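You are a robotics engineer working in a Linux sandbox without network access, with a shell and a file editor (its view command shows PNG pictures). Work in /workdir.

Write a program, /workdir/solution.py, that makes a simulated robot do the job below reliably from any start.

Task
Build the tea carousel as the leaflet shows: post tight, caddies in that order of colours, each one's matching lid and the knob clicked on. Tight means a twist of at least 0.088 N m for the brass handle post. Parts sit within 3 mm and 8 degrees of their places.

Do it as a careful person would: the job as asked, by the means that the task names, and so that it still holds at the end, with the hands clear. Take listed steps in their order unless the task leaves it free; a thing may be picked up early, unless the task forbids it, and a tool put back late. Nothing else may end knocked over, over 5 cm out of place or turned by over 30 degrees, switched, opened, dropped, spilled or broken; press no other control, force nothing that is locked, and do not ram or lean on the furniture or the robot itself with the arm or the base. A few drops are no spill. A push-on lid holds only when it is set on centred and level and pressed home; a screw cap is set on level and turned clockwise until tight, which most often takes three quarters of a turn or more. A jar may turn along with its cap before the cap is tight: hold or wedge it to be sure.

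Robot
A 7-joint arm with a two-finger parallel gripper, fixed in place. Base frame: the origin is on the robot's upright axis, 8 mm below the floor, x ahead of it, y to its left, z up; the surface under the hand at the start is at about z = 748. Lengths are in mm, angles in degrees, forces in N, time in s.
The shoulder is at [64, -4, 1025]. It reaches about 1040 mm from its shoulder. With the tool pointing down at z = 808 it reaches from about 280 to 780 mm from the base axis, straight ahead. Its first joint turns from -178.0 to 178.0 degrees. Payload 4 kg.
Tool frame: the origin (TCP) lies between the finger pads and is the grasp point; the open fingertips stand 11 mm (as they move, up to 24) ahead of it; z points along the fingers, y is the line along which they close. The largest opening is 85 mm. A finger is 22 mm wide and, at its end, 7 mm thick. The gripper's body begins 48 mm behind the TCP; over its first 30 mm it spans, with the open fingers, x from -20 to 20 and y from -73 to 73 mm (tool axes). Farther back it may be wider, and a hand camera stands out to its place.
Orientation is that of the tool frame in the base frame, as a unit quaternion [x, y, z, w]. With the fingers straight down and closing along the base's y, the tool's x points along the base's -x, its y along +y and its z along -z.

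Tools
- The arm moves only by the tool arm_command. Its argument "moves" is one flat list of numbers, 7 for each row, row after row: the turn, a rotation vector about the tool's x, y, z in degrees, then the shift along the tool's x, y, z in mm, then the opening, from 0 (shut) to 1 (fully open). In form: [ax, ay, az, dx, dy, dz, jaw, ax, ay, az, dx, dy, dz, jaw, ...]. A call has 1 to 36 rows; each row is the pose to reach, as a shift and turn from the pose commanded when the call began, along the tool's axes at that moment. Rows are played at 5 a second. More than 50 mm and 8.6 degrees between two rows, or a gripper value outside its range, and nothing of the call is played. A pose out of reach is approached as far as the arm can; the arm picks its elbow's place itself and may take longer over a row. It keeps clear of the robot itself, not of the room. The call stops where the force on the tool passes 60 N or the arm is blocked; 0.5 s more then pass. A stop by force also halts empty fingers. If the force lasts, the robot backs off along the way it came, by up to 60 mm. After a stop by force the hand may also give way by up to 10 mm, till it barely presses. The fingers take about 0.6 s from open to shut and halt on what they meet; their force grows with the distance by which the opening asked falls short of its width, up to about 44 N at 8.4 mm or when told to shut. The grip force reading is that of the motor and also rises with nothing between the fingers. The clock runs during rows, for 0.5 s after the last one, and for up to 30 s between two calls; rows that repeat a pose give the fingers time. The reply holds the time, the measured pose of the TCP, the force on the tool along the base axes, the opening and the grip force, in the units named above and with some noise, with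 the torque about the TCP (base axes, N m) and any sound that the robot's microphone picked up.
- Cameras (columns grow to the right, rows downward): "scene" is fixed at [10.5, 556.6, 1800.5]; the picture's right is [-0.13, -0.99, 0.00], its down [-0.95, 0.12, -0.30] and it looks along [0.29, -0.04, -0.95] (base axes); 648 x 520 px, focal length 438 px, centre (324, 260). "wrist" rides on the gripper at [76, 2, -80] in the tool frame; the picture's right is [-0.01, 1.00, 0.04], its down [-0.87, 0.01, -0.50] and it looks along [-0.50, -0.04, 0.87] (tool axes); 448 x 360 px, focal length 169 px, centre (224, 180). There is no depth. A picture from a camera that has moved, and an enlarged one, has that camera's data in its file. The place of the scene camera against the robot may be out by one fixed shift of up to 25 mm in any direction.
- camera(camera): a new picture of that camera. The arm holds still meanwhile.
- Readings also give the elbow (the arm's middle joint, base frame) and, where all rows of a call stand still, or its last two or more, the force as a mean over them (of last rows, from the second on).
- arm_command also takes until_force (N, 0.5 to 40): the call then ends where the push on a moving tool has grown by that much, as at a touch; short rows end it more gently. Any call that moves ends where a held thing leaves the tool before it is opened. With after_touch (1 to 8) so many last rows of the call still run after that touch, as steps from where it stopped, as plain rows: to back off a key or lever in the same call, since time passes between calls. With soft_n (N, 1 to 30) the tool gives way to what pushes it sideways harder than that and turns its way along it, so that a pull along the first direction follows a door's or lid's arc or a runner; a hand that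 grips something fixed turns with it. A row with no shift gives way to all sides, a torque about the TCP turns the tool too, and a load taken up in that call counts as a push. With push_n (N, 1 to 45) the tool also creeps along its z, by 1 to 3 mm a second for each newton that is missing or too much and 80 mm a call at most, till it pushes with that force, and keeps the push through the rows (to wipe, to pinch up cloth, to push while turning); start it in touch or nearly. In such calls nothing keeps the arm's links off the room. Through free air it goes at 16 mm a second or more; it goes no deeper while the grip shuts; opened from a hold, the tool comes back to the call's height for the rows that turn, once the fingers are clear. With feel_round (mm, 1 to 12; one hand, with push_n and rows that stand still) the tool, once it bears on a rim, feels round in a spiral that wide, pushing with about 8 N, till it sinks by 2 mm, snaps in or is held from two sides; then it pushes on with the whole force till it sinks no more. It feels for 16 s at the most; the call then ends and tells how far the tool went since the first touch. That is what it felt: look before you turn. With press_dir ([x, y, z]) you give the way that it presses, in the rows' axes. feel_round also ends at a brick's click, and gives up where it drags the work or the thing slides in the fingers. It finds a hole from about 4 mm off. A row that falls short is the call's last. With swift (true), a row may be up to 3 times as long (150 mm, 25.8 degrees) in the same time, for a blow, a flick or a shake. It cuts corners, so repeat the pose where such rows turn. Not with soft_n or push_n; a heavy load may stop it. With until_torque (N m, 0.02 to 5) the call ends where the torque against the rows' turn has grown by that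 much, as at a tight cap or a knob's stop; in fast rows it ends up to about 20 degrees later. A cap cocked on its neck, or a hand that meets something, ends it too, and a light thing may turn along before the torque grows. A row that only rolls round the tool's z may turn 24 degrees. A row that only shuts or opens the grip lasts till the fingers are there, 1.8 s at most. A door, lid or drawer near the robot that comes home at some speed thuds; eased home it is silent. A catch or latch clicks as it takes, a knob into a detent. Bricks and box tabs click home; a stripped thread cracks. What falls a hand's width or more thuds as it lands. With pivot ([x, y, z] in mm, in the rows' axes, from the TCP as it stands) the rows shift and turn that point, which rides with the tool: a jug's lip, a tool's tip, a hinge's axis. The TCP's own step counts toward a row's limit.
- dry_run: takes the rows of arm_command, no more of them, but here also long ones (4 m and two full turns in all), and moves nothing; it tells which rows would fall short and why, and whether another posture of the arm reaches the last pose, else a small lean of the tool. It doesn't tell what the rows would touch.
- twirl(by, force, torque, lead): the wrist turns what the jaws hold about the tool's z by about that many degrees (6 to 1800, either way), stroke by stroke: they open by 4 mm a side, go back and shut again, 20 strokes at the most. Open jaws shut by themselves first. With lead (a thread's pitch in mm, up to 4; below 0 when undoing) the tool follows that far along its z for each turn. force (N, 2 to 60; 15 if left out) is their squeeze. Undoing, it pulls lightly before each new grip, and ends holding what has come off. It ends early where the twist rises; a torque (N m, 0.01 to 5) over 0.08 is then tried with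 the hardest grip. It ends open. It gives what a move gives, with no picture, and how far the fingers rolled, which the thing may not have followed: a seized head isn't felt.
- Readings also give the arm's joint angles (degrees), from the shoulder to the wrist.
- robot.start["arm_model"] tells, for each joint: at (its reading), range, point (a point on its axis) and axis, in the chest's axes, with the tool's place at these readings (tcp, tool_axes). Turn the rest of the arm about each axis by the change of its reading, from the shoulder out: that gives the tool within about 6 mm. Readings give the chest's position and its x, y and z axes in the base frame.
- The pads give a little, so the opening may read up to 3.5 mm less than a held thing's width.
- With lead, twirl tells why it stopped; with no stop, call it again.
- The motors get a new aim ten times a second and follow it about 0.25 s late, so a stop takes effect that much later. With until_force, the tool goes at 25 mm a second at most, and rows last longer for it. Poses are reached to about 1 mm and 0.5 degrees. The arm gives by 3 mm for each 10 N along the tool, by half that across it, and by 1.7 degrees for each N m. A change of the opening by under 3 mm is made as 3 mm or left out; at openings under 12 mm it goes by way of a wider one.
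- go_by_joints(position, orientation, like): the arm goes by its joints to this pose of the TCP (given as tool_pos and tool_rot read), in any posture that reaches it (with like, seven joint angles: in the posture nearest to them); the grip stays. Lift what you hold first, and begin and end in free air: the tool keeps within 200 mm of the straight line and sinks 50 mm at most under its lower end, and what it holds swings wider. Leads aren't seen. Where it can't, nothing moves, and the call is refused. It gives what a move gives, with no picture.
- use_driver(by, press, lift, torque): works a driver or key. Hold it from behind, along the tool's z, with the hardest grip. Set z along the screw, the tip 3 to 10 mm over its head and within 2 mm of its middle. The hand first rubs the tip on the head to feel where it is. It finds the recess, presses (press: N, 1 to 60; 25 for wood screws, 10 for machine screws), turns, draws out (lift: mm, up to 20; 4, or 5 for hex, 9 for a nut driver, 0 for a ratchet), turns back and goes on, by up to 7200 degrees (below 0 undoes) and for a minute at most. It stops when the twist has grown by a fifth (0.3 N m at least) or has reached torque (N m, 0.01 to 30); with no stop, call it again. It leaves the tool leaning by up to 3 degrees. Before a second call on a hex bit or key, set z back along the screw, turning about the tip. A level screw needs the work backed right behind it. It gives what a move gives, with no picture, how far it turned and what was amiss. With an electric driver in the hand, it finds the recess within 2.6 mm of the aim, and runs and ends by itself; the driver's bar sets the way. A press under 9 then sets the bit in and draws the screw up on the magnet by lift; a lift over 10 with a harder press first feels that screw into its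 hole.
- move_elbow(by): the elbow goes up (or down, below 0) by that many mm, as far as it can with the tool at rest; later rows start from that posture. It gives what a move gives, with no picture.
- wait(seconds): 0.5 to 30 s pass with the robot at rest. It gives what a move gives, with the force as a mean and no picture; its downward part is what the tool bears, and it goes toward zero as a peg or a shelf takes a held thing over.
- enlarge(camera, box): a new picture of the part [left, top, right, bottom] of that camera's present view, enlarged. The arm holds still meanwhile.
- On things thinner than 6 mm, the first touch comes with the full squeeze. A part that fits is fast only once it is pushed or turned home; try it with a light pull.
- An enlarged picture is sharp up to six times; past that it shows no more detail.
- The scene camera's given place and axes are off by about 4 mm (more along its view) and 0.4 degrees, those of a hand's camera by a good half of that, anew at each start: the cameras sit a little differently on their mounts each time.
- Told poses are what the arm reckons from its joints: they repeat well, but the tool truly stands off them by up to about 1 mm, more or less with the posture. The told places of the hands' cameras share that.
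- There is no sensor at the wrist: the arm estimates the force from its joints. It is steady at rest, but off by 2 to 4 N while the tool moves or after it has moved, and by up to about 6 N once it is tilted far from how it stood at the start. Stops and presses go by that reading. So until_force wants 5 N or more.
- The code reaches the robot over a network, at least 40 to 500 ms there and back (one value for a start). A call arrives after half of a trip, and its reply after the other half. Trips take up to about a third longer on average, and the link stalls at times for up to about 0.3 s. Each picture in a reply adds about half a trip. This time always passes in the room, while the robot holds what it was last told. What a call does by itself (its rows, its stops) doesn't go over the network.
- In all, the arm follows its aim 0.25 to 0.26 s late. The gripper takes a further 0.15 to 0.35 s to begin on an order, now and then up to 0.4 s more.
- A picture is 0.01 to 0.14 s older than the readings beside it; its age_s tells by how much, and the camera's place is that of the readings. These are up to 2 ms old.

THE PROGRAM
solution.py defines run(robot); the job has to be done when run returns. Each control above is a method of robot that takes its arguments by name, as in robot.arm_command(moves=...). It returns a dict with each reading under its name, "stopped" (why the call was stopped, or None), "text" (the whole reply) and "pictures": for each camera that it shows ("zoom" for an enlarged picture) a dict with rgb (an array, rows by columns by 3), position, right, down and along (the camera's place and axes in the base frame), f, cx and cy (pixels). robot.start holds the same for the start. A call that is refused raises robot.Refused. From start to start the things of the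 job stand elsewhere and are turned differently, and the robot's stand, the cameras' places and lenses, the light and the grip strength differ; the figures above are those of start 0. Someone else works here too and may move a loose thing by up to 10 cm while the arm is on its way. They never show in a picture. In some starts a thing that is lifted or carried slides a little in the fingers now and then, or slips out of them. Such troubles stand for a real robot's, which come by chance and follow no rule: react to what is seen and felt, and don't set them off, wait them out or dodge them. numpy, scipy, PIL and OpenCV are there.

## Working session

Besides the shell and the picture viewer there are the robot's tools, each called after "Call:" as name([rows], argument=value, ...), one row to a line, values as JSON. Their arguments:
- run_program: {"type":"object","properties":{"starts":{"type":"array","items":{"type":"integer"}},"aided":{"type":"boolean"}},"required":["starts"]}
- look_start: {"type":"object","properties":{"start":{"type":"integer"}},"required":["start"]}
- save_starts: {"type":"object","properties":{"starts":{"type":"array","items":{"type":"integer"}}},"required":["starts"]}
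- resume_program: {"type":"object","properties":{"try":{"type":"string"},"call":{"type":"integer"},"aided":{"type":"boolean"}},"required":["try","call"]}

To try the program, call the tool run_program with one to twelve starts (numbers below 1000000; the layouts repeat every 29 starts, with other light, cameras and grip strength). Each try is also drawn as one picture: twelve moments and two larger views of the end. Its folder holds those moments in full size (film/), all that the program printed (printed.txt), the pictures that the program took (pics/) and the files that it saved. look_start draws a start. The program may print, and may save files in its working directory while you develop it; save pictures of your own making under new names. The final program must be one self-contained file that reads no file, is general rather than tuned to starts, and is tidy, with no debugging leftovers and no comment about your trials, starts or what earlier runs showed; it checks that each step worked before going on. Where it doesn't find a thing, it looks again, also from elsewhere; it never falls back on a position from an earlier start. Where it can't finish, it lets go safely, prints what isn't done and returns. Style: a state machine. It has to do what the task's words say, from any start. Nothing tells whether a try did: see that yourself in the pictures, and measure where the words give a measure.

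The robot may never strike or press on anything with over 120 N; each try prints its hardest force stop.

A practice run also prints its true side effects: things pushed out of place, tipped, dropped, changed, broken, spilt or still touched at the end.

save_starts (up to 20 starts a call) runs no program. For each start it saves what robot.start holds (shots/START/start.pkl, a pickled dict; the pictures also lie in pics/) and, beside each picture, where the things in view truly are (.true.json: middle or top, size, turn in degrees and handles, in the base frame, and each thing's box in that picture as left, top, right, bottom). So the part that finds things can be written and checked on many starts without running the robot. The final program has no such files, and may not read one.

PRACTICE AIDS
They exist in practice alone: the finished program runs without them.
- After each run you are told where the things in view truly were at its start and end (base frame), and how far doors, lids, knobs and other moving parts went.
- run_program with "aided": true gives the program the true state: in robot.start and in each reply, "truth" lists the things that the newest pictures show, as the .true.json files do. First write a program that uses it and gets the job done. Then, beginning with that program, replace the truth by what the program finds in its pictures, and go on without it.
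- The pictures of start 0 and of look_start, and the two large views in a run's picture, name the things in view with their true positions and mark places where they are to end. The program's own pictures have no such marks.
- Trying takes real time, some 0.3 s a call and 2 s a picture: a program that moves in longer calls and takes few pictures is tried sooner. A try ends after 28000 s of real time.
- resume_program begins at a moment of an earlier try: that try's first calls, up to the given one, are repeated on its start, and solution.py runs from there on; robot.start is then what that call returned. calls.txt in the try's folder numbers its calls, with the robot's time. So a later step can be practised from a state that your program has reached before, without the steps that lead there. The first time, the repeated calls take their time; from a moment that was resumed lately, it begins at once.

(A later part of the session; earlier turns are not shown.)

```bash
cd /workdir && cat src/h_plan.py src/i_hand.py
```

```text
# ---------------------------------------------------------------- planning

@dataclass(frozen=True)
class Hold:
    """Where the pads take a part: at this height and diameter, so far behind their tips, on this stretch of it."""
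    height: float
    diameter: float
    depth: float
    stretch: tuple


HOLDS = {"foot": [Hold(55, 10.6, 17, (20, 72))],
         "bearing": [Hold(4, 52, 4, (0, 8))],
         "turntable": [Hold(32, 30, 11, (8, 44)), Hold(35, 30, 8, (8, 44))],
         "post": [Hold(52, 20, 17, (20, 70)), Hold(48, 20, 8, (20, 70)), Hold(36, 20, 8, (20, 70))],
         "knob": [Hold(20, 34, 10, (16, 25))],
         "caddy": [Hold(40, 44, 10, (0, 50)), Hold(45, 44, 6, (0, 50)), Hold(30, 44, 12, (0, 50))],
         "lid": [Hold(7, 46, 6, (0, 13.5))]}
RELEASE_PLAY = 6.0
MOST_LEAN = 56.0
TRAVEL_HEIGHT = 74.0


@dataclass
class Grip:
    """A pose of the tool on a part, with the width between the pads and the opening to come with."""
    tool: Pose
    width: float
    family: tuple = ()  # grips of one family differ only by a turn about the part's axis
    opening: float = FULL_OPENING

    @property
    def way_out(self):
        """Straight up, as far as the pads allow."""
        closing = self.tool.R[:, 1]
        return unit(UP - closing * closing[2])

    def tips(self):
        y, z = self.width / 2 + 7, fingertip(self.width)
        return self.tool.outward([(11 * a, y * b, z) for a in (-1, 1) for b in (-1, 1)])


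def lean_of(tool):
    return angle_between(tool.R[:, 2], -UP)


def lying_axes(part):
    """How a lying part is easiest to stand up: nearly across x, the way from the robot."""
    return [turn(compass(way + 90.0) * (95 if part.kind == "post" else 90)) @ UP for way in (115, -115)]


def grips(part):
    """The ways to hold the part, each with a cost for how little of it the pads get."""
    first, second = across(part.axis)
    frame = Pose(part.pose.p, np.column_stack([first, second, part.axis]))
    standing = abs(part.axis[2]) > 0.7
    upward = part.axis * np.sign(part.axis[2]) if standing else first
    underside = np.min(part.hull() @ upward)
    for hold, pitch, roll in product(HOLDS[part.kind], np.arange(-180, 180, 7.5), range(0, 360, 15)):
        R = frame.R @ turn(UP * roll) @ turn([0, pitch, 0]) @ np.diag([1.0, -1.0, -1.0])
        if -R[2, 2] < np.cos(np.radians(MOST_LEAN)) or abs(R[2, 1]) > 0.42:
            continue
        width, site = hold.diameter * part.size, part.on_axis(hold.height)
        toward_low_corner = np.clip(20 * R[:, 0] @ upward, -5, 5) * (standing and part.height < 20)
        grip = Grip(Pose(site + R @ [toward_low_corner, 0, hold.depth - fingertip(width)], R), width)
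        floor = underside if standing else site @ upward - width / 2 + 1.0
        sunk = max(0.0, floor + 1.3 - np.min(grip.tips() @ upward))
        grip.tool = grip.tool.shifted(grip.way_out * sunk / (grip.way_out @ upward))
        grip.family = hold, pitch, round(sunk)
        heights = np.arange(*hold.stretch, 0.25)[:, None] * part.size
        x, _, z = grip.tool.inward(part.pose.p + heights * part.axis).T
        contact = np.sum((np.abs(x) < 10) & (z < fingertip(width)) & (z > fingertip(width) - 36)) * 0.25 * part.size
        if contact > 2.4:
            yield 10 / contact + 3 * abs(R[2, 1]) + 3 * abs(R[:, 0] @ upward) * standing, grip


class Planner:
    """Chooses poses of the tool that the arm reaches with ease and that leave the hand room."""

    def __init__(self, arm, eye, bench):
        self.arm, self.eye, self.bench = arm, eye, bench

    def effort(self, tool, rise=50.0):
        return max(self.arm.strain(tool), self.arm.strain(tool.raised(rise))) + (lean_of(tool) / 40) ** 2

    def landing(self, part, grip, goals, most_lean=MOST_LEAN):
        """The cost, and the goal and pose of the tool, at which the part in this grip is best let go."""
        def tip_height(goal, tool):
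            return replace(grip, tool=tool).tips()[:, 2].min() - goal.lowest

        def surcharge(way):
            goal, tool = way
            lowest_tool = tool.raised(max(0, 6 - tip_height(*way)))
            return self.bench.crowding(lowest_tool, grip.width + RELEASE_PLAY, [part.name]) + 4 * self.hidden(*way)

        in_part = part.pose.inverse() @ grip.tool
        in_part = in_part.turned(-UP * azimuth(in_part.R[:, 1]), 0)
        options = []
        for (rank, goal), roll in product(enumerate(goals), range(0, 360, 15)):
            tool = goal.pose @ in_part.turned(UP * roll, 0)
            drop = max(0.0, -2.5 - tip_height(goal, tool))
            if lean_of(tool) < most_lean and abs(tool.R[2, 1]) < 0.2 and drop < 5:
                options.append((self.effort(tool) + 0.1 * rank + 3 * drop, (goal, tool)))
        return cheapest(options, surcharge)

    def hidden(self, part, tool):
        """The share of a part that taller ones hide from the wrist camera while the tool hovers over this pose."""
        hull, eye = part.hull()[::7], self.eye.place(tool.raised(30)).p
        return sum(other.hides(hull, eye).mean() for other in self.bench.around(part) if other.top[2] > part.top[2] + 20)

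    def transfer(self, part, goals, most_lean=MOST_LEAN, failed=()):
        """The cost and the grip with which the part best gets to one of these goals; failed grips are shunned."""
        floor = min(part.lowest, self.bench.level)
        landings = {}

        def doubt(grip):
            return sum(3 * abs(grip.tool.R[:, 1] @ other.tool.R[:, 1]) ** 6 * (length(grip.tool.p - other.tool.p) < 25)
                       for other in failed)

        def surcharge(grip):
            if grip.family not in landings:
                landings[grip.family] = self.landing(part, grip, goals, most_lean)[0]
            if landings[grip.family] == np.inf:
                return np.inf
            crowding, grip.opening = min((self.bench.crowding(grip.tool, grip.width + play), grip.width + play)
                                         for play in (13.0, 7.0))
            return crowding + landings[grip.family]

        return cheapest([(cost + self.effort(grip.tool) + doubt(grip), grip) for cost, grip in grips(part)
                         if grip.tips()[:, 2].min() > floor + 0.5], surcharge)

    def fingertip_on(self, point, name):
        """A pose that sets the shut fingertips on this point of the named part."""
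        bearing, options = self.arm.bearing(point), []
        for heading, lean in product(range(-135, 136, 15), (0, 6, 12)):
            R = attitude(bearing + heading, np.cross(compass(bearing), UP) * lean)
            tips = Grip(Pose(np.zeros(3), R), 0.0).tips()
            tool = Pose(point - tips[tips[:, 2] < tips[:, 2].min() + 0.2].mean(0), R)
            rolled = length(turn_vector(self.arm.pose.R.T @ R))
            options.append((self.effort(tool, 20.0) + lean / 8 + rolled / 300, tool))
        return cheapest(options, lambda tool: self.bench.crowding(tool, 0.0, [name]))[1]

    def stroke(self, carousel, angle):
        """Poses in which the shut fingers, set between two rings, take the turntable along by this angle."""
        table, options = carousel.anchor, []
        centre, way = table.pose.p, np.sign(angle)
        for (index, colour), heading in product(enumerate(carousel.colours), range(0, 360, 30)):
            radius, height = (69, 45) if f"{colour} caddy" in carousel.mounted else (72, 14)
            notch = azimuth(table.pose.R[:, 0]) - 60 * index - 30 * way
            start = Pose(table.on_axis(height) + compass(notch) * (radius * table.size + 11) + UP * fingertip(0),
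                         attitude(notch + heading))
            arc = [start.turned(UP * part, centre) for part in np.linspace(0, angle + 4 * way, int(abs(angle) / 9) + 2)]
            options.append((max(self.effort(pose, 70.0) for pose in arc) + 0.3 * (heading % 180 > 0), arc))
        return cheapest(options, lambda arc: self.bench.crowding(arc[0], 0.0)
                        + max(self.bench.crowding(pose, 0.0, carousel.mounted) for pose in arc))[1]

    def viewpoint(self, part, shunned=()):
        """A pose from which the wrist camera has a slanting view of the part, unlike the shunned directions."""
        bearing, hull, around = self.arm.bearing(part.middle), part.hull()[::5], self.bench.around(part)
        options = []
        for heading, lean, further in product(range(-135, 136, 15), (0, 12, 24, 36), (0, 60)):
            R = attitude(bearing + heading, np.cross(compass(bearing), UP) * lean)
            sight = R @ self.eye.told.R[:, 2]
            tool = Pose(part.middle - R @ self.eye.told.p - sight * (165 + 1.3 * part.extent + further), R)
            tool = tool.shifted(sight * max(0.0, self.bench.level + 105 - tool.p[2]) / sight[2])
            rolled = abs(heading - wrap(heading_and_lean(self.arm.pose.R)[0] - self.arm.bearing(self.arm.pose.p)))
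            options.append((self.effort(tool, 20.0) + ((angle_between(sight, -UP) - 33) / 15) ** 2 + rolled / 250
                            + further / 100 + sum(2.0 * (angle_between(sight, way) < 35) for way in shunned), tool))

        def surcharge(tool):
            hidden = 1 - self.eye.foresee(tool, FULL_OPENING).shows(hull, around).mean()
            return 4 * self.bench.crowding(tool, FULL_OPENING) + 4 * hidden

        return cheapest(options, surcharge)[1]

    def route(self, goal, points):
        """Poses that lead to goal straight up, across and down, so that these points of the tool frame stay clear."""
        arm, start = self.arm, self.arm.pose
        for z in np.arange(min(start.p[2], goal.p[2]), max(self.bench.level + 340, goal.p[2] + 1), 14.0):
            a, b = (arm.within_reach(pose.at_height(max(z, pose.p[2]))) for pose in (start, goal))
            stations = [a, b]
            if any(arm.strain(pose) == np.inf and arm.joints(pose)[3] > 20 for pose in arm.between(a, b)):
                halfway = arm.between(a, b)[len(arm.between(a, b)) // 2]
                stations.insert(1, arm.within_reach(Pose(halfway.p, attitude(heading_and_lean(halfway.R)[0]))))
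            path = [a] + [pose for leg in zip(stations, stations[1:]) for pose in arm.between(*leg, 22.0, 12.0)]
            clouds = (pose.outward(points) for pose in path)
            if all(cloud[:, 2].min() > self.bench.level + TRAVEL_HEIGHT and self.bench.gaps(cloud).min() > 14
                   for cloud in clouds):
                return [*stations, goal]
        raise Setback("there is no clear way for the hand")


# ---------------------------------------------------------------- what the hand does

TOUCH = 7.0
ARM_GIVE = 0.6  # mm for each N along the tool
HARDEST_PRESS = 53.0
TIGHT = 0.088


class Hand:
    """Grips, carries, sets, presses and twists, and keeps track of what it holds."""

    def __init__(self, arm, planner, bench):
        self.arm, self.planner, self.bench = arm, planner, bench
        self.load = None  # the held part, posed in the tool frame
        self.load_width = 0.0
        self.origin = None  # the held part as it lay

    @property
    def held(self):
        return self.load.at(self.arm.pose @ self.load.pose)

    @held.setter
    def held(self, part):
        self.load = part.at(self.arm.pose.inverse() @ part.pose)

    @property
    def grip(self):
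        return Grip(self.arm.pose, self.load_width)

    @property
    def has_hold(self):
        return self.load is not None and self.arm.width > 4.0

    def travel(self, goal, opening=None):
        """Goes to goal, high enough to pass over any loose part."""
        widths = [self.arm.width] if opening is None else np.linspace(self.arm.width, min(opening, FULL_OPENING), 3)
        points = np.vstack([hand_points(round(width)) for width in widths])
        if self.load:
            points = np.vstack([points, self.load.hull()])
        self.arm.go(*self.planner.route(goal, points), opening=opening)

    def check_hold(self):
        if self.load and not self.has_hold:
            raise Setback(f"the {self.load.name} slipped out of the fingers")

    def feel_down(self, goal, speed=2.5):
        """Moves to goal or to a touch that is felt twice; gives how far above goal it ended."""
        for _ in range(5):
            before = self.arm.pose.p
            stopped = self.arm.move(goal, shift=speed, until_force=TOUCH)
            self.check_hold()
            if not stopped or length(self.arm.pose.p - before) < 1.0:
                break
        return self.arm.pose.p[2] - goal.p[2]

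    def line_up(self, goal):
        """Comes down to goal in short steps, each of which takes out what is left of the joints' play."""
        for height in (7.0, 4.5, 2.0, 0.0):
            self.arm.go(goal.raised(height))
            if length(flat(self.arm.pose.p - goal.p)) < 0.2:
                break

    def close_on(self, grip, name):
        """Comes down round a part and shuts the fingers on it."""
        if not self.arm.is_at(grip.tool, 3.0) and self.feel_down(grip.tool, 4.8) > 1.5:
            raise Setback(f"the fingers met something beside the {name}")
        if not self.arm.is_at(grip.tool, 0.4):
            self.arm.move(grip.tool)
        self.arm.set_jaw(0)
        if abs(self.arm.width - grip.width) > 4.0:
            raise Setback(f"the fingers did not get hold of the {name}")

    def take(self, part, grip):
        self.close_on(grip, part.name)
        self.held, self.load_width, self.origin = part, self.arm.width, part
        del self.bench.parts[part.name]
        self.arm.go(self.arm.pose.raised(25), shift=10)

    def tool_for(self, place, like):
        """The pose of the tool, turned much like that one, which has the held part in this place."""
        R = turn(swing(like.R @ self.load.axis, place.axis)) @ like.R
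        return Pose(place.pose.p - R @ self.load.pose.p, R)

    def slide_on(self, seat, joint):
        """Lowers the held part into its seat, and feels for the opening where it meets a rim."""
        arm, home = self.arm, self.tool_for(seat, self.arm.pose)
        entry, rest = joint.entry * seat.size, joint.proud * seat.size
        self.line_up(home.raised(entry + 2.5))
        for _ in range(4):
            self.feel_down(home.raised(rest - 4), 2.5 if entry < 20 else 4.0)
            if arm.pose.p[2] - home.p[2] < max(5.5, entry / 7):
                return
            arm.stay(6, push_n=9, feel_round=3, press_dir=[float(v) for v in -arm.pose.R[2]])
            home = home.shifted(flat(arm.pose.p - home.p))
            arm.move(arm.pose.raised(9 * ARM_GIVE))
        raise Setback(f"the {seat.name} does not go on")

    def let_go(self):
        """Opens a little and draws the fingers off the part."""
        part, self.load = self.held, None
        self.bench.add(part)
        self.draw_off(part.hull()[:, 2].max())

    def draw_off(self, top):
        self.arm.set_jaw(self.arm.width + RELEASE_PLAY)
        grip = Grip(self.arm.pose, self.arm.width)
        rise = max(top + 12 - grip.tips()[:, 2].min(), 12.0)
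        self.arm.move(self.arm.within_reach(grip.tool.shifted(grip.way_out * rise)), shift=12)

    def press_home(self, part):
        """Presses the part's top with the shut fingers, harder and harder, till it clicks."""
        arm, tool = self.arm, self.planner.fingertip_on(part.top, part.name)
        if tool is None:
            raise Setback(f"the {part.name} is out of reach")
        self.travel(tool.raised(20), opening=0.0)
        arm.set_jaw(0)
        idle = arm.force[2]
        self.feel_down(tool.raised(-5))
        aim = 0.0
        while not arm.clicked and arm.force[2] - idle < HARDEST_PRESS and arm.pose.p[2] > tool.p[2] - 10 and aim < 60:
            step = 3.0 if arm.force[2] - idle < 38 else 1.5
            aim += step
            if arm.move(arm.pose.raised(-step)):
                break
        arm.move(arm.pose.raised(aim + 4), shift=6)
        arm.go(tool.raised(20))

    def screw_stroke(self, post):
        """Takes the post from above and turns it clockwise as far as the wrist goes."""
        self.grip_post(post, 135)
        self.arm.roll_by(min(self.arm.roll + 160, 290), advance=0.6)
        self.arm.set_jaw(self.arm.width + 10)

    def tighten(self, post):
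        """Twists the post, pressing the foot onto the board till it holds against that; gives the twist."""
        arm = self.arm

        def mean_twist():
            readings = []
            for _ in range(10):
                arm.roll_by(3.5)
                readings.append(arm.twist)
            return np.mean(readings)

        self.grip_post(post, 70)
        arm.set_jaw(arm.width + 10)
        idle = mean_twist()
        arm.set_jaw(0)
        for push in (6, 14, 22):
            arm.stay(6, push_n=push)
            twist = float(mean_twist() - idle)
            if twist > 3 * TIGHT:
                break
        arm.move(arm.pose.raised(push * ARM_GIVE))
        arm.set_jaw(arm.width + 10)
        return twist

    def grip_post(self, post, heading):
        hold = HOLDS["post"][0]
        width = hold.diameter * post.size
        tool = Pose(post.on_axis(hold.height) + UP * (fingertip(width) - hold.depth),
                    attitude(self.arm.bearing(post.pose.p) + heading))
        if length(tool.p - self.arm.pose.p) > 5:
            self.travel(self.arm.within_reach(tool.raised(65)), opening=width + 14)
            self.arm.go(tool.raised(50))
        else:
            self.arm.roll_by(np.clip(self.arm.joints(self.arm.pose)[6] - heading, self.arm.roll - 165, 300))
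        self.close_on(Grip(Pose(tool.p, attitude(heading_and_lean(self.arm.pose.R)[0])), width), "post")

    def sweep(self, arc):
        """Sets the shut fingers down at the first of these poses, follows them, and rises again."""
        self.travel(arc[0].raised(70), opening=0.0)
        self.arm.set_jaw(0)
        if self.feel_down(arc[0], 4.8) > 2:
            raise Setback("the fingers met something between the rings")
        self.arm.move(*arc[1:], shift=6, spin=4, until_force=12)
        self.arm.move(self.arm.pose.raised(70), shift=20)
```

```bash
cd /workdir && cat src/j_look.py
```

```text
# ---------------------------------------------------------------- looking round

SURE, CREDIBLE = 0.5, 0.3  # qualities of a close fit
TILTS = {"foot": [0], "turntable": [0], "bearing": [0, 16], "post": [95, 84, 105, 0], "knob": [0, 18, 90, 180],
         "caddy": [0, 18, 90, 55, 180], "lid": [0, 17, 180, 90]}
NEAREST = 285.0  # from the shoulder's axis; nearer than that is the robot's own stand
SIZES = np.arange(0.82, 1.21, 0.02)


def evidence(part):
    """The length of the edges that a picture bears out, less what chance would give."""
    return (part.quality - 0.25) * part.outline_seen


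def try_fit(part, view, others, shift, lean, spin=0.0):
    """Like fit, but a part that is out of sight comes back with no quality."""
    try:
        return fit(part, [view], shift, lean, spin, others)
    except Setback:
        return replace(part, quality=0.0, outline_seen=1e4)


def marble_white(foot, view):
    return np.percentile(sample(view.rgb, view.project(foot.skin(view))), 65, axis=0)


class Lookout:
    """Finds things roughly in the scene camera's picture and closely with the wrist camera."""

    # For measuring the kit: heading, lean sideways, distance, and how far off the picture's middle the foot is seen.
    ROUND = ((90, 0, 360, 0.45), (90, 30, 240, 0.15), (0, 15, 420, 0), (0, 0, 190, 0), (-90, 0, 360, -0.45),
             (-90, 30, 240, -0.15))

    def __init__(self, hand, eye):
        self.hand, self.eye, self.arm, self.bench, self.planner = hand, eye, hand.arm, hand.bench, hand.planner
        self.scene = View.of(self.arm.robot.start["pictures"]["scene"])
        self.scene_error, self.scene_white = np.zeros(3), None
        self.middle = self.scene.ground(self.scene.centre, self.bench.level)
        self.size = 1.0

    def overview(self):
        """Swings the arm aside, takes a fine picture with the scene camera, and swings back."""
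        arm, robot, ahead = self.arm, self.arm.robot, self.arm.bearing(self.middle)

        def folded(bearing):
            return Pose(flat(arm.shoulder) + compass(bearing) * 285 + UP * (self.bench.level + 345),
                        attitude(bearing + 90))

        aside = max((ahead - 90, ahead + 90), key=lambda bearing: length(folded(bearing).p - self.scene.pose.p))
        way = np.linspace(ahead + wrap(arm.bearing(arm.pose.p) - ahead), aside, 4)
        arm.move(arm.within_reach(arm.pose.at_height(max(arm.pose.p[2], self.bench.level + 240))),
                 *map(folded, way[1:]))
        whole = robot.camera(camera="scene")["pictures"]["scene"]
        rows, columns = np.array(whole["rgb"].shape[:2]) / 3
        boxes = [[float(v) for v in (i * columns, j * rows, (i + 1) * columns, (j + 1) * rows)]
                 for j in range(3) for i in range(3)]
        tiles = [robot.enlarge(camera="scene", box=box)["pictures"]["zoom"] for box in boxes]
        arm.move(folded((aside + ahead) / 2))
        self.scene = View.of(stitch(whole, tiles, 3), self.scene_white)
        self.scene.pose = self.scene.pose.shifted(self.scene_error)

    def look_at(self, part, margin, shunned=()):
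        tool = self.planner.viewpoint(part, shunned)
        if tool is None:
            return None
        self.hand.travel(tool, FULL_OPENING)
        return self.eye.picture(part.hull(), margin)

    def searches(self, thorough):
        """The scene camera's picture to search in; if thorough, then the wrist camera's, of carousel and bench."""
        leaflet, ahead = self.bench.leaflet, compass(self.arm.bearing(self.middle))
        screens = [replace(leaflet, pose=leaflet.pose.shifted(leaflet.pose.R[:, 1] * 75))] if leaflet else []

        def on_bench(view, place, reach):
            search = Search(view, place, reach, screens)
            search.open &= np.linalg.norm((search.places - self.arm.shoulder)[..., :2], axis=2) > NEAREST
            return search

        middle = flat(self.middle) + UP * (self.bench.level - BOARD_THICKNESS / 2)
        yield on_bench(self.scene, middle, 560)
        if not thorough:
            return
        foot, sights = self.bench.parts.get("foot"), []
        for view in (self.look_at(foot, 50, sights) for _ in range(2) if foot):
            if view:
                sights.append(view.pose.R[:, 2])
                for height in (42, 95) if "turntable" in self.bench.mounted else (18,):
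                    yield Search(view, foot.on_axis(height), 105)
        for along, out in product((0, 180, 360, -180, -360), (-100, 70)):
            place = middle + np.cross(ahead, UP) * along + ahead * out
            view = self.look_at(Part("plate", Pose(place, np.eye(3)), 1.5), 25)
            if view:
                yield on_bench(view, place, 140)

    def feet(self, search, level):
        """Likely poses of the foot while its size is unknown, best first."""
        models = [Part("foot", Pose(UP * (level - search.places[0, 0, 2]), np.eye(3)), size) for size in SIZES]
        fits = [try_fit(guess, search.view, (), (2, 2, 4), 0.5)
                for guess in search.guesses(models, paints_of("foot"))[:3]]
        return sorted((foot for foot in fits if foot.quality > 0.25), key=lambda foot: -foot.quality)

    def measure_kit(self, thorough):
        """Finds the foot, and from views round it the kit's size and the errors of both cameras."""
        self.overview()
        rough = next((foot for search in self.searches(thorough) for foot in self.feet(search, self.bench.level)), None)
        if rough is None:
            raise Setback("the foot is not in sight")
        foot, shots = rough, []
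        for heading, lean, distance, off in self.ROUND:
            heading += self.arm.bearing(foot.pose.p)
            R = attitude(heading, np.cross(compass(heading), UP) * lean)
            sight = self.eye.told.p + distance * unit([-0.27, off, 1])
            self.arm.move(self.arm.within_reach(Pose(foot.on_axis(30) - R @ sight, R)), opening=FULL_OPENING)
            doubt = 25 if shots else 60
            view = self.eye.picture(foot.hull(), doubt)
            view.white = marble_white(foot, view)
            found = self.feet(Search(view, flat(foot.pose.p) + UP * self.bench.level, doubt), self.bench.level)
            if not found:
                raise Setback("the foot is not where it was seen")
            foot = found[0]
            shots.append((self.arm.pose, view, foot))
        foot, _ = self.eye.calibrate(shots)
        for tool, view, _ in shots:
            view.pose = self.eye.place(tool)
        foot, disagreement = self.eye.calibrate([(tool, view, fit(foot, [view], 0.7, 0.2)) for tool, view, _ in shots])
        seen = max((try_fit(foot.at(foot.pose.shifted([x, y, 0])), self.scene, (), (8, 8, 20), 0.3)
                    for x, y in product((-15, 0, 15), repeat=2)), key=evidence)
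        seen = try_fit(seen, self.scene, (), (3, 3, 12), 0.3)
        if disagreement > 0.6 or (seen.quality < 0.25 and not thorough):
            raise Setback("the views of the foot disagree")
        self.eye.white = np.median([marble_white(foot, view) for _, view, _ in shots], 0)
        if seen.quality >= 0.25:
            self.scene_error, self.scene_white = foot.pose.p - seen.pose.p, marble_white(seen, self.scene)
            self.scene.pose, self.scene.white = self.scene.pose.shifted(self.scene_error), self.scene_white
        self.middle, self.size, self.bench.level = foot.pose.p, foot.size, float(foot.pose.p[2])
        self.bench.add(foot)
        self.bench.note_board(foot)

    def leaflet_views(self):
        yield self.scene
        out = compass(self.arm.bearing(self.middle))
        for sideways, height in ((0, 230), (-90, 210), (90, 210)):
            tool = Pose(self.middle + np.cross(UP, out) * sideways + UP * height,
                        attitude(azimuth(out), np.cross(out, UP) * 35))
            self.hand.travel(tool, FULL_OPENING)
            yield self.eye.picture(self.bench.leaflet.hull() if self.bench.leaflet else self.middle + out * 250,
                                   20 if self.bench.leaflet else 300)

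    def read_leaflet(self):
        for view in self.leaflet_views():
            self.bench.leaflet = self.bench.leaflet or Leaflet.find(view, self.middle - UP * BOARD_THICKNESS,
                                                                    self.arm.bearing(self.middle))
            colours = self.bench.leaflet and self.bench.leaflet.read(view)
            if colours:
                return colours
        raise Setback("the leaflet cannot be read")

    def match(self, guess, view, shift, lean):
        """The part near this guess that the view bears out best, either way up, with its colour."""
        around = self.bench.around(guess)
        starts = [guess] if guess.kind in ("foot", "turntable", "bearing") else [guess, guess.flipped()]
        lean = min(lean, 1.5) if guess.radius > 50 else lean
        fits = [try_fit(try_fit(start, view, around, shift, lean, 4), view, around, 1, lean / 4, 1) for start in starts]
        part = max(fits, key=lambda found: evidence(found) - 25 * (found.tilt > 140))
        part, paint = painted(part, view, around)
        part.quality *= min(1.0, 0.5 + 2.5 * paint) * (part.colour in paints_of(part.kind))
        return part

    def identify(self, guess, view):
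        """The part of the guess's kind that the view shows at about that place, however it lies."""
        part = self.match(guess, view, (2.5, 2.5, 4), 7)
        if part.quality < SURE:
            level = max(guess.lowest, self.bench.level - BOARD_THICKNESS / 2)
            search, paints = Search(view, flat(guess.middle) + UP * level, 36), paints_of(guess.kind)
            guesses = [other for tilt in TILTS[guess.kind]
                       for other in search.guesses(postures(guess, [tilt]), paints, self.bench.around(guess))[:1]]
            part = max([part, *(self.match(other, view, (2, 2, 4), 8) for other in guesses)], key=evidence)
        return part

    def inspect(self, guess):
        """The part that close pictures show at the place of this guess, or None."""
        sights = []
        while len(sights) < 2:
            view = self.look_at(guess, 32, sights)
            if view is None:
                return None
            sights.append(view.pose.R[:, 2])
            part = self.identify(guess, view)
            if part.quality < CREDIBLE:
                return None
            confirmed = len(sights) > 1 and length(part.middle - guess.middle) < 4
            if evidence(part) > 2 * part.extent and (confirmed or (part.quality > SURE and part.tilt < 4)):
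                return part
            guess = replace(part, colour=guess.colour)
        return part if part.quality > SURE and evidence(part) > 3 * part.extent else None

    def register(self, guess):
        """Inspects a guess and notes the part found there."""
        if not any(overlap(guess, other) for other in self.bench.loose()):
            part = self.inspect(replace(guess, colour=""))
            if part:
                self.bench.admit(part)

    def find_moved(self):
        """Looks again at the loose parts that the scene camera no longer shows in their places."""
        self.overview()
        moved = []
        for part in self.bench.loose():
            seen = try_fit(part, self.scene, self.bench.around(part), 2, 1, 1)
            if seen.quality < 0.25 or painted(seen, self.scene, self.bench.around(part))[1] < 0.1:
                moved.append(self.bench.parts.pop(part.name))
        for part in moved:
            self.register(part)

    def find_missing(self, thorough):
        """Looks for the parts whose places are unknown: first as they mostly rest, then in other ways."""
        kinds, missing = ("turntable", "caddy", "lid", "bearing", "knob", "post", "foot"), self.bench.missing
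        for search in self.searches(thorough):
            for rank, kind in product(range(5), kinds):
                if missing(kind) and rank < len(TILTS[kind]):
                    models = postures(Part(kind, Pose(np.zeros(3), np.eye(3)), self.size), [TILTS[kind][rank]])
                    known = self.bench.others() if search.level < self.bench.level else self.bench.loose()
                    guesses = search.guesses(models, missing(kind), known)
                    for guess in guesses[:len(missing(kind)) + 1 + thorough]:
                        if missing(kind) and guess.quality > (0.15 if kind == "post" else 0.33):
                            self.register(guess)
            if not any(map(missing, kinds)):
                break
        self.bench.clutter = Clutter(self.scene, self.middle - UP * BOARD_THICKNESS,
                                     [self.bench.leaflet, *self.bench.others()])

    def refit(self, part, view, shift, lean, spin=0.0):
        """A part whose pose is about known, fitted to this view; the guess is widened once if that goes badly."""
        held = [self.hand.held] if self.hand.load and self.hand.load.name != part.name else []
        around = self.bench.around(part) + held
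        found = try_fit(part, view, around, shift, lean, spin)
        if found.quality < SURE:
            wide = try_fit(part, view, around, 3 * np.array(shift), 3 * lean, 3 * spin)
            wide = try_fit(wide, view, around, shift, lean, spin)
            found = wide if wide.quality > found.quality + 0.04 else found
        if found.quality < CREDIBLE:
            raise Setback(f"the {part.name} is not where it was expected")
        return found

    def glance(self, part, shift, lean, spin=0.0):
        """Fits a part to a picture taken from where the hand is."""
        return self.refit(part, self.eye.picture(part.hull(), 12), shift, lean, spin)

    def find_held(self, also=()):
        """Sees how the held part sits in the fingers; gives the view, which shows these other parts too."""
        hand, tool = self.hand, self.arm.pose
        hand.check_hold()
        held = hand.held
        view = self.eye.picture(np.vstack([held.hull(), held.hull() - UP * 20, *(part.hull() for part in also)]), 20)
        around = self.bench.around(held)
        if try_fit(held, view, around, 1.5, 2, 1).quality < SURE:
            pads = tool.outward([0, 0, fingertip(hand.load_width) - 6])
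            starts = [held.at(held.pose.shifted(-hand.grip.way_out * slide).turned(tool.R[:, 1] * swung, pads))
                      for slide, swung in product(range(0, 36, 7), (0, -15, 15, -35, 35))]
            held = max((try_fit(start, view, around, 2.5, 6, 2) for start in starts), key=evidence)
        hand.held = self.refit(held, view, 1.5, 2, 1)
        return view

    def follow(self, carousel):
        """Brings the carousel's place and turn up to date, also where it has been pushed a good way."""
        anchor = carousel.anchor
        if self.fit_carousel(carousel):
            return
        search = Search(self.eye.picture(anchor.hull(), 110), anchor.pose.p, 120)
        rim = Part("foot" if anchor.kind == "foot" else "plate", Pose(np.zeros(3), np.eye(3)), anchor.size)
        place = search.places.reshape(-1, 3)[search.merit(rim, search.open).argmax()]
        carousel.follow(anchor.at(Pose(place, anchor.pose.R)))
        if not self.fit_carousel(carousel):
            carousel.follow(anchor)
            raise Setback("the carousel is not where it was")

    def fit_carousel(self, carousel):
        """Fits the carousel to a close picture; tells whether that worked."""
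        anchor = carousel.anchor
        view = self.look_at(anchor, 15)
        if view is None:
            return False
        trials = []
        for angle in (0, -20, 20) if anchor.kind == "turntable" else (0,):
            carousel.follow(anchor)
            carousel.spin(angle)
            for spread in (3.0, 0.7):
                carousel.follow(try_fit(carousel.anchor, view, self.bench.around(anchor), spread, 0.2, 2.5 * spread))
            trials.append(carousel.anchor)
            if carousel.anchor.quality > SURE:
                break
        best = max(trials, key=lambda trial: trial.quality)
        carousel.follow(best if best.quality > CREDIBLE else anchor)
        if best.quality > CREDIBLE and carousel.riders():
            self.tell_rings_apart(carousel, view)
        return best.quality > CREDIBLE

    def tell_rings_apart(self, carousel, view):
        """The rings are alike, so only the colours on them tell by which sixth the turntable is turned."""
        merits = []
        for _ in range(6):
            merits.append(sum(likeness(view.colours(rider.skin(view, self.bench.around(rider))),
                                       [paints_of(rider.kind)[rider.colour]]).sum() for rider in carousel.riders()))
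            carousel.spin(60)
        carousel.spin(60 * np.argmax(merits) * (max(merits) > 2 * merits[0] + 40))
```

```bash
cd /workdir && cat src/k_job.py; cat exp/full.py; cat tmp/t25.py tmp/t26.py
```

```text
# ---------------------------------------------------------------- the state machine

class State(Enum):
    MEASURE = auto()    # find the foot, the kit's size and the cameras' errors
    READ = auto()       # read the order of colours off the leaflet
    SURVEY = auto()     # find the parts
    SEARCH = auto()     # find the parts that have moved or are still missing
    CHOOSE = auto()     # decide what is to be done next
    TURN = auto()       # turn the turntable till the next ring is handy
    PICK = auto()
    PUT_ASIDE = auto()  # put the held part on the board, to make room or to grip it anew
    MOUNT = auto()
    CHECK = auto()      # see that the part sits in its place
    SCREW = auto()
    PRESS = auto()
    RECOVER = auto()    # after a setback: free the hand and look again
    REVIEW = auto()     # look the finished carousel over
    RETIRE = auto()     # let go, take the hand away and report
    END = auto()


MOST_TRIES = 7
MOUNTING_LEAN = 32.0
DETOUR = 2.0  # what it costs to put a part down and grip it anew
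EASY_REACH = 680.0  # from the shoulder's axis, for an upright tool over the post


def is_near(part, other):
    return length(part.middle - other.middle) < 3 and angle_between(part.axis, other.axis) < 5


class Job:
    """Each state has a method of its name, which gives the next state or raises a Setback."""

    def __init__(self, robot):
        self.robot = robot
        self.arm = Arm(robot)
        self.eye = HandCamera(self.arm)
        self.bench = Bench()
        self.planner = Planner(self.arm, self.eye, self.bench)
        self.hand = Hand(self.arm, self.planner, self.bench)
        self.lookout = Lookout(self.hand, self.eye)
        self.carousel = None
        self.site = None      # where the foot is to stand
        self.name = "foot"    # the part in work
        self.goals = []       # where it may be put aside; none if it is to be mounted
        self.done = []
        self.tries = Counter()
        self.failed_grips = []
        self.vain_searches = 0

    def run(self):
        state = State.MEASURE
        while state is not State.END:
            try:
                state = getattr(self, state.name.lower())()
            except (Setback, self.robot.Refused) as setback:
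                print(f"Setback in {state.name} ({self.name}): {setback}")
                self.tries[self.name] += 1
                state = State.RECOVER if self.tries[self.name] < MOST_TRIES else State.RETIRE

    def count(self, what, most):
        self.tries[self.name, what] += 1
        if self.tries[self.name, what] > most:
            raise Setback(f"no headway with {what}")

    def measure(self):
        self.lookout.measure_kit(thorough=self.tries["foot"] > 1)
        return State.READ

    def read(self):
        self.name = "leaflet"
        self.carousel = Carousel(self.bench, self.lookout.read_leaflet())
        print("Colours, clockwise from above:", ", ".join(self.carousel.colours))
        return State.SURVEY

    def survey(self):
        self.lookout.find_missing(thorough=False)
        return State.SEARCH

    def search(self):
        self.lookout.find_moved()
        self.lookout.find_missing(thorough=self.vain_searches > 0)
        return State.CHOOSE

    def choose(self):
        carousel = self.carousel
        self.name, self.goals = next((name for name in carousel.steps if name not in self.done), None), []
        if self.name is None:
            return State.REVIEW
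        if "foot" not in self.bench.parts:
            self.name = "foot"
        if self.name not in self.bench.parts:
            self.vain_searches += 1
            return State.SEARCH if self.vain_searches < 3 else State.RETIRE
        self.vain_searches = 0
        if self.name in carousel.mounted:
            return State.CHECK
        self.site = carousel.anchor.pose.p
        if "turntable" not in carousel.mounted:
            self.make_room()
        elif kind_of(self.name) in ("caddy", "lid"):
            if not carousel.riders():
                carousel.spin(60 * round(wrap(self.ring_heading() - 110) / -60))
            if self.turn_needed():
                return State.TURN
        return State.PICK

    def make_room(self):
        """Turns first to parts that the turntable would cover, and then to a foot that stands too far off."""
        foot = self.bench.parts["foot"]
        away = flat(foot.pose.p - self.arm.shoulder)
        if length(away) > EASY_REACH + 8 and self.name == "bearing":
            self.site = foot.pose.p - unit(away) * (length(away) - EASY_REACH + 5)
            self.name, self.goals = "foot", [foot.at(Pose(self.site, foot.pose.R))]
        rim = SHAPES["turntable"].radius * foot.size
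        for part in self.bench.others("turntable", "bearing", *self.carousel.mounted):
            if np.linalg.norm((part.hull() - self.site)[:, :2], axis=1).min() < rim + 6:
                self.name, self.goals = part.name, self.waiting_places(part, [UP] if part.tilt < 40 else lying_axes(part))

    def waiting_places(self, part, axes):
        """The part on free spots of the board, with these axes, in which x is the way from the robot."""
        places = []
        for spot, axis in product(self.bench.free_spots(part, self.arm.shoulder, self.site), axes):
            axis = turn(UP * self.arm.bearing(spot)) @ axis
            places.append(part.at(Pose(spot, np.column_stack([*across(axis), axis]))).resting(axis, spot))
        return places

    def ring_heading(self):
        """Which way the ring in work lies from the post; 0 is straight away from the robot."""
        centre = self.carousel.anchor.pose.p
        return wrap(azimuth(self.carousel.seat(self.name).pose.p - centre) - self.arm.bearing(centre))

    def turn_needed(self):
        """The least turn of the turntable that brings the ring in work within easy reach."""
        centre, seat = self.carousel.anchor.pose.p, self.carousel.seat(self.name)
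        out = unit(flat(seat.pose.p - centre))
        tools = [Pose(flat(seat.pose.p) + UP * (centre[2] + 75), attitude(azimuth(out), np.cross(UP, out) * lean))
                 for lean in (0, 10)]

        def trouble(angle):
            poses = [tool.turned(UP * angle, centre) for tool in tools]
            return max(self.planner.effort(pose) + self.bench.crowding(pose, 55, self.bench.parts) for pose in poses)

        troubles = {angle: trouble(angle) for angle in range(-190, 191, 10)}
        if troubles[0] < min(troubles.values()) + 0.5:
            return 0
        return min(range(-180, 181, 10), key=lambda a: max(troubles[a - 10], troubles[a + 10]) + abs(a) / 150)

    def turn(self):
        self.count("turning", 6)
        angle = self.turn_needed()
        arc = next(filter(None, (self.planner.stroke(self.carousel, np.clip(angle, -most, most))
                                 for most in (90, 60, 30))), None)
        if arc is None:
            raise Setback("the turntable cannot be turned")
        self.hand.sweep(arc)
        self.carousel.spin(wrap(azimuth(arc[-1].R[:, 0]) - azimuth(arc[0].R[:, 0])) - 4 * np.sign(angle))
        self.lookout.follow(self.carousel)
        return State.CHOOSE

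    def plan_grip(self, part):
        """A grip that gets the part to its goal or, where that is much easier, into a better posture on a free spot."""
        if self.goals:
            return self.planner.transfer(part, self.goals, failed=self.failed_grips)[1]
        aim = [self.carousel.seat(part.name)], MOUNTING_LEAN
        best, grip = self.planner.transfer(part, *aim, self.failed_grips)
        detours = [] if part.kind == "turntable" else [[UP]] if part.tilt < 40 else [[UP], lying_axes(part)]
        for count, axes in enumerate(detours, 1):
            goals = self.waiting_places(part, axes)
            if goals and best > DETOUR * count + 2:
                cost, other = self.planner.transfer(part, goals, failed=self.failed_grips)
                if other:
                    goal = self.planner.landing(part, other, goals)[1][0]
                    self.bench.add(goal)
                    cost = max(cost, min(self.planner.transfer(goal, *aim)[0], 15)) + DETOUR * count
                    self.bench.add(part)
                if cost < best:
                    best, grip, self.goals = cost, other, goals
            aim = goals, MOST_LEAN
        return grip

    def pick(self):
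        self.count("picking", 3 * MOST_TRIES)
        part = self.bench.parts[self.name]
        grip = self.plan_grip(part)
        if grip is None:
            raise Setback(f"there is no way to grip the {part.name}")
        rise = max(part.hull()[:, 2].max() + 20, self.bench.level + 70) - grip.tips()[:, 2].min()
        self.hand.travel(self.arm.within_reach(grip.tool.shifted(grip.way_out * rise)), grip.opening)
        seen = self.lookout.glance(part, 1.2, 0.4 if part.tilt < 4 else 2, 1)
        self.bench.add(seen)
        if not is_near(seen, part):
            return State.CHOOSE
        grip.tool = grip.tool.turned(swing(part.axis, seen.axis), part.middle).shifted(seen.middle - part.middle)
        self.failed_grips.append(grip)
        self.hand.take(seen, grip)
        self.failed_grips.clear()
        taken = self.hand.held
        self.lookout.find_held()
        if taken.middle[2] - self.hand.held.middle[2] > 6:
            raise Setback(f"the {part.name} slid in the fingers")
        return State.PUT_ASIDE if self.goals else State.MOUNT

    def put_aside(self):
        self.put_down(self.goals)
        self.look_again()
        return State.CHOOSE

    def put_down(self, goals):
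        """Sets the held part on the bench, at the best of these goals."""
        hand = self.hand
        _, way = self.planner.landing(hand.held, hand.grip, goals)
        if way is None:
            raise Setback(f"there is no place for the {hand.load.name} as it sits in the fingers")
        goal, tool = way
        hand.travel(tool.raised(35))
        if hand.feel_down(tool.raised(-BOARD_THICKNESS - 4)) > BOARD_THICKNESS + 10:
            self.lookout.find_held()
            if hand.held.lowest > self.bench.level + 6:
                self.bench.blocked.append(goal.middle)
                raise Setback(f"something is in the way of the {goal.name}")
        hand.let_go()

    def look_again(self):
        """Renews what is known of the loose part in work."""
        if self.name in self.bench.parts and self.name not in self.carousel.mounted[1:]:
            self.lookout.register(self.bench.parts.pop(self.name))

    def mount(self):
        hand, joint, seat = self.hand, JOINTS[kind_of(self.name)], self.carousel.seat(self.name)
        self.count("mounting", 2 * MOST_TRIES)
        _, way = self.planner.landing(hand.held, hand.grip, [seat], MOUNTING_LEAN + 8)
        if way is None:
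            raise Setback(f"the {self.name} has shifted in the fingers")
        hand.travel(way[1].raised(joint.entry * seat.size + 18))
        carried = hand.held
        view = self.lookout.find_held(also=[seat])
        if not is_near(hand.held, carried):
            return State.MOUNT
        if self.name != "turntable":
            base = self.lookout.refit(self.carousel.base(self.name), view, (1.2, 1.2, 0.6), 0.3, 1.5)
            seat = self.carousel.seat(self.name, base)
        self.arm.clicked = False
        hand.slide_on(seat, joint)
        hand.let_go()
        self.carousel.mounted.append(self.name)
        return State.CHECK

    def is_seated(self, name):
        """Whether a picture from where the hand is shows the part in its place."""
        seat = self.carousel.seat(name)
        try:
            part = self.lookout.glance(seat, 1.2, 1.5, 1)
        except Setback:
            return False
        off = part.pose.p - seat.pose.p - UP * JOINTS[seat.kind].proud * (name not in self.done)
        return length(off) < 3 and part.tilt < 5

    def verify(self, name):
        """Whether the part sits in its place, as seen from here or else from one of two other sides."""
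        sights = []
        while not self.is_seated(name):
            if len(sights) == 2:
                return False
            self.hand.travel(self.planner.viewpoint(self.carousel.seat(name), sights) or self.arm.pose, FULL_OPENING)
            sights.append(self.eye.place(self.arm.pose).R[:, 2])
        return True

    def redo(self, name, why):
        """Counts a mounted part as loose again."""
        self.name = name
        self.carousel.mounted.remove(name)
        self.done = [other for other in self.done if other != name]
        raise Setback(f"the {name} {why}")

    def check(self):
        self.lookout.follow(self.carousel)
        if not self.verify(self.name):
            self.redo(self.name, "does not sit in its place")
        if self.name == "post":
            return State.SCREW
        return State.PRESS if JOINTS[kind_of(self.name)].proud else self.tick_off()

    def tick_off(self):
        self.done.append(self.name)
        return State.CHOOSE

    def screw(self):
        """Turns the post till the foot and the turntable go along with it, and then tightens it."""
        for _ in range(9):
            self.hand.screw_stroke(self.bench.parts["post"])
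            if self.turntable_went_along():
                break
        twist = self.hand.tighten(self.bench.parts["post"])
        self.hand.draw_off(self.bench.parts["post"].top[2])
        if twist < 1.5 * TIGHT:
            raise Setback(f"the post took a twist of only {twist:.2f} N m")
        print(f"The post took a twist of {twist:.2f} N m.")
        self.lookout.follow(self.carousel)
        return self.tick_off()

    def turntable_went_along(self):
        before = self.carousel.anchor
        view, around = self.eye.picture(before.hull(), 5), self.bench.around(before)
        after = max((try_fit(before.at(before.pose.turned(UP * angle, before.pose.p)), view, around, 1.0, 0.2, 5)
                     for angle in (0, -15, -30, -45)), key=evidence)
        turned = wrap(azimuth(after.pose.R[:, 0]) - azimuth(before.pose.R[:, 0]))
        self.carousel.spin(turned)
        return abs(wrap(6 * turned)) / 6 > 5

    def press(self):
        for _ in range(2):
            if not self.arm.clicked:
                self.hand.press_home(self.bench.parts[self.name])
                self.lookout.follow(self.carousel)
        if not self.arm.clicked:
            self.redo(self.name, "did not click on")
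        return self.tick_off()

    def free_hand(self):
        """Puts down what the hand holds, as it lies in the fingers, and brings the hand up."""
        hand = self.hand
        self.arm.stay(4)
        if hand.has_hold and length(flat(hand.held.middle - hand.origin.middle)) < 12:
            hand.feel_down(self.arm.pose.raised(hand.origin.lowest - hand.held.lowest - 4))
            hand.let_go()
        elif hand.has_hold:
            self.arm.move(self.arm.within_reach(self.arm.pose.raised(20)), shift=10)
            self.put_down(self.waiting_places(hand.held, [UP, *lying_axes(hand.held), -UP]))
        else:
            if hand.load:
                self.bench.add(hand.held.resting(hand.held.axis, flat(hand.held.middle) + UP * self.bench.level))
            hand.load = None
            hand.draw_off(max(self.arm.pose.p[2], self.bench.level + 70))

    def recover(self):
        self.free_hand()
        if self.carousel is None:
            return State.READ if self.bench.parts else State.MEASURE
        self.look_again()
        if "foot" in self.bench.parts:
            self.lookout.follow(self.carousel)
        for rider in self.carousel.riders():
            if f"{rider.colour} lid" not in self.carousel.mounted and not self.verify(rider.name):
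                self.redo(rider.name, "has left its ring")
        return State.SEARCH

    def review(self):
        self.name = "carousel"
        self.lookout.follow(self.carousel)
        self.done = [name for name in self.done if kind_of(name) not in ("knob", "lid") or self.verify(name)]
        return State.RETIRE

    def retire(self):
        arm, hand = self.arm, self.hand
        try:
            self.free_hand()
        except (Setback, self.robot.Refused):
            arm.move(arm.pose.at_height(self.bench.level), shift=4, until_force=TOUCH)
            hand.draw_off(arm.pose.p[2] + 40)
        arm.move(arm.within_reach(arm.pose.at_height(max(arm.pose.p[2], self.bench.level + 300))))
        steps = self.carousel.steps if self.carousel else ["the whole carousel"]
        undone = [name for name in steps if name not in self.done]
        print("Not done: " + ", ".join(undone) if undone else "The carousel is built.")
        return State.END


def run(robot):
    Job(robot).run()
def _pk(p): return (p.kind,p.pose.p,p.pose.R,p.size,p.colour,p.quality)
def _d(p): return f'{p.name} {p.pose.p.round(1).tolist()} t{p.tilt:.1f} q{p.quality:.2f} e{evidence(p):.0f}'
def run(robot):
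    robot=Spy(robot); say=robot.say; J=Job(robot); dump=[]; t0=time.time()
    pic=HandCamera.picture
    def picture(s,*a): v=pic(s,*a); v.n=robot.n; return v
    HandCamera.picture=picture
    def note(what,g,view,res,extra=None):
        dump.append(dict(what=what,n=view.n,guess=_pk(g),res=res and _pk(res),error=J.eye.error,white=view.white,level=J.bench.level,bench=[_pk(p) for p in J.bench.others()],held=J.hand.load and _pk(J.hand.held),extra=extra))
    def truth(p):
        c=[(length(np.array(t['centre'])-p.middle),n,t) for n,t in robot.truth.items()]
        if not c: return ''
        d,n,t=min(c,key=lambda x:x[0]); return f"| {n} {(p.middle-t['centre']).round(1).tolist()} t{t['tilt']}" if d<40 else '| nothing'
    idf=Lookout.identify
    def identify(s,g,view): r=idf(s,g,view); note('id',g,view,r); say('id',view.n,f'g{g.quality:.2f} t{g.tilt:.0f} ->',_d(r),'d',round(length(r.middle-g.middle),1),truth(r)); return r
    Lookout.identify=identify
    rf=Lookout.refit
    def refit(s,g,view,*a):
        try: r=rf(s,g,view,*a)
        except Setback: note('refit',g,view,None,a); say('refit',view.n,'FAILED',g.name); raise
        note('refit',g,view,r,a); say('refit',view.n,_d(r),'d',(r.pose.p-g.pose.p).round(1).tolist(),truth(r)); return r
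    Lookout.refit=refit
    fo=Lookout.follow
    def follow(s,c):
        a=c.anchor; fo(s,c); b=c.anchor; say('follow',robot.n,_d(b),'d',(b.pose.p-a.pose.p).round(1).tolist(),'spin',round(wrap(azimuth(b.pose.R[:,0])-azimuth(a.pose.R[:,0])),1),truth(b))
    Lookout.follow=follow
    tr=Planner.transfer
    def transfer(s,*a,**k): r=tr(s,*a,**k); say('plan',round(r[0],1),r[1] and (r[1].family[1:],round(lean_of(r[1].tool)),round(r[1].opening))); return r
    Planner.transfer=transfer
    for st in State:
        if st is State.END: continue
        def wrap_(st=st,f=getattr(J,st.name.lower())):
            def g():
                say('STATE',st.name,J.name,'n',robot.n,'t',robot.last['t'],'real',round(time.time()-t0))
                if DEV_STOP(J,st) and st is not State.RETIRE: return State.RETIRE
                try: return f()
                except Setback as e: say('SETBACK',st.name,J.name,e); raise
            return g
        setattr(J,st.name.lower(),wrap_())
    try: J.run()
    except Exception: traceback.print_exc(); say(traceback.format_exc())
    finally: pickle.dump(dump,open('dump.pkl','wb')); say('END real',round(time.time()-t0))
def DEV_STOP(J,st): return sum(v for k,v in J.tries.items() if isinstance(k,str))>=6
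# scene search with a truthful inspector
exec(open('/workdir/tmp/data.py').read())
import time
for i in map(int,sys.argv[1:]):
    T,foot,v,known=setup(i); L=Lookout.__new__(Lookout); L.arm=FakeArm(); L.bench=B=Bench(); L.scene=v; L.middle=foot.pose.p; L.size=foot.size; B.level=foot.pose.p[2]; B.add(foot)
    B.leaflet=Leaflet.find(v,foot.pose.p-UP*9,azimuth(foot.pose.p-[60,0,0])); o=[]; t0=time.time()
    def inspect(g):
        for k in known:
            if k.kind==g.kind and length(k.middle-g.middle)<20:
                if g.quality<.5: o.append(f'{k.name}:{g.quality:.2f}')
                return replace(k,shade=tuple(np.array(paints_of(k.kind)[k.colour])*.9))
        n=min(T,key=lambda n:length(np.array(T[n]['centre'])-g.middle)); d=length(np.array(T[n]['centre'])-g.middle)
        o.append(f"!{g.kind}{g.tilt:.0f}:{g.quality:.2f}"+('@'+n if d<30 else ''))
    L.inspect=inspect; L.find_missing(False)
    print(i,f'{time.time()-t0:.0f}s',*o,'MISSING',[c+' '+k for k in TILTS for c in B.missing(k)],flush=True)
exec(open('/workdir/tmp/data.py').read())
ims=[]
for i,n in((3,'green caddy'),(11,'red caddy')):
    T,foot,v,known=setup(i); print(T[n],[k.name for k in known if k.kind=='caddy']); c=np.array(T[n]['centre']); u=v.project(c).astype(int)
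    L=Leaflet.find(v,foot.pose.p-UP*9,azimuth(foot.pose.p-[60,0,0])); print('in leaflet frame',L.pose.inward(c).round(), 'slope',angle_between(L.pose.R[:,2],UP))
    im=np.clip(v.rgb,0,255).astype('u1')
    for sh,col in((0,(0,255,0)),(75,(255,0,255))):
        q=v.project(replace(L,pose=L.pose.shifted(L.pose.R[:,1]*sh)).hull()).astype(np.int32); cv2.line(im,tuple(q[0]),tuple(q[2]),col)
    ims.append(cv2.resize(im[u[1]-110:u[1]+110,u[0]-130:u[0]+130],None,fx=2.2,fy=2.2,interpolation=cv2.INTER_CUBIC))
    S=Search(v,flat(c)+UP*(foot.pose.p[2]-4.5),40)
    for t in TILTS['caddy']:
        print(t,[(round(g.quality,2),g.colour,round(length(g.middle-c))) for g in S.guesses(postures(Part('caddy',foot.pose,foot.size),[t]),{n.split()[0]:TIN_PAINTS[n.split()[0]]},known)[:2]])
montage(ims,2,'a.png')
```

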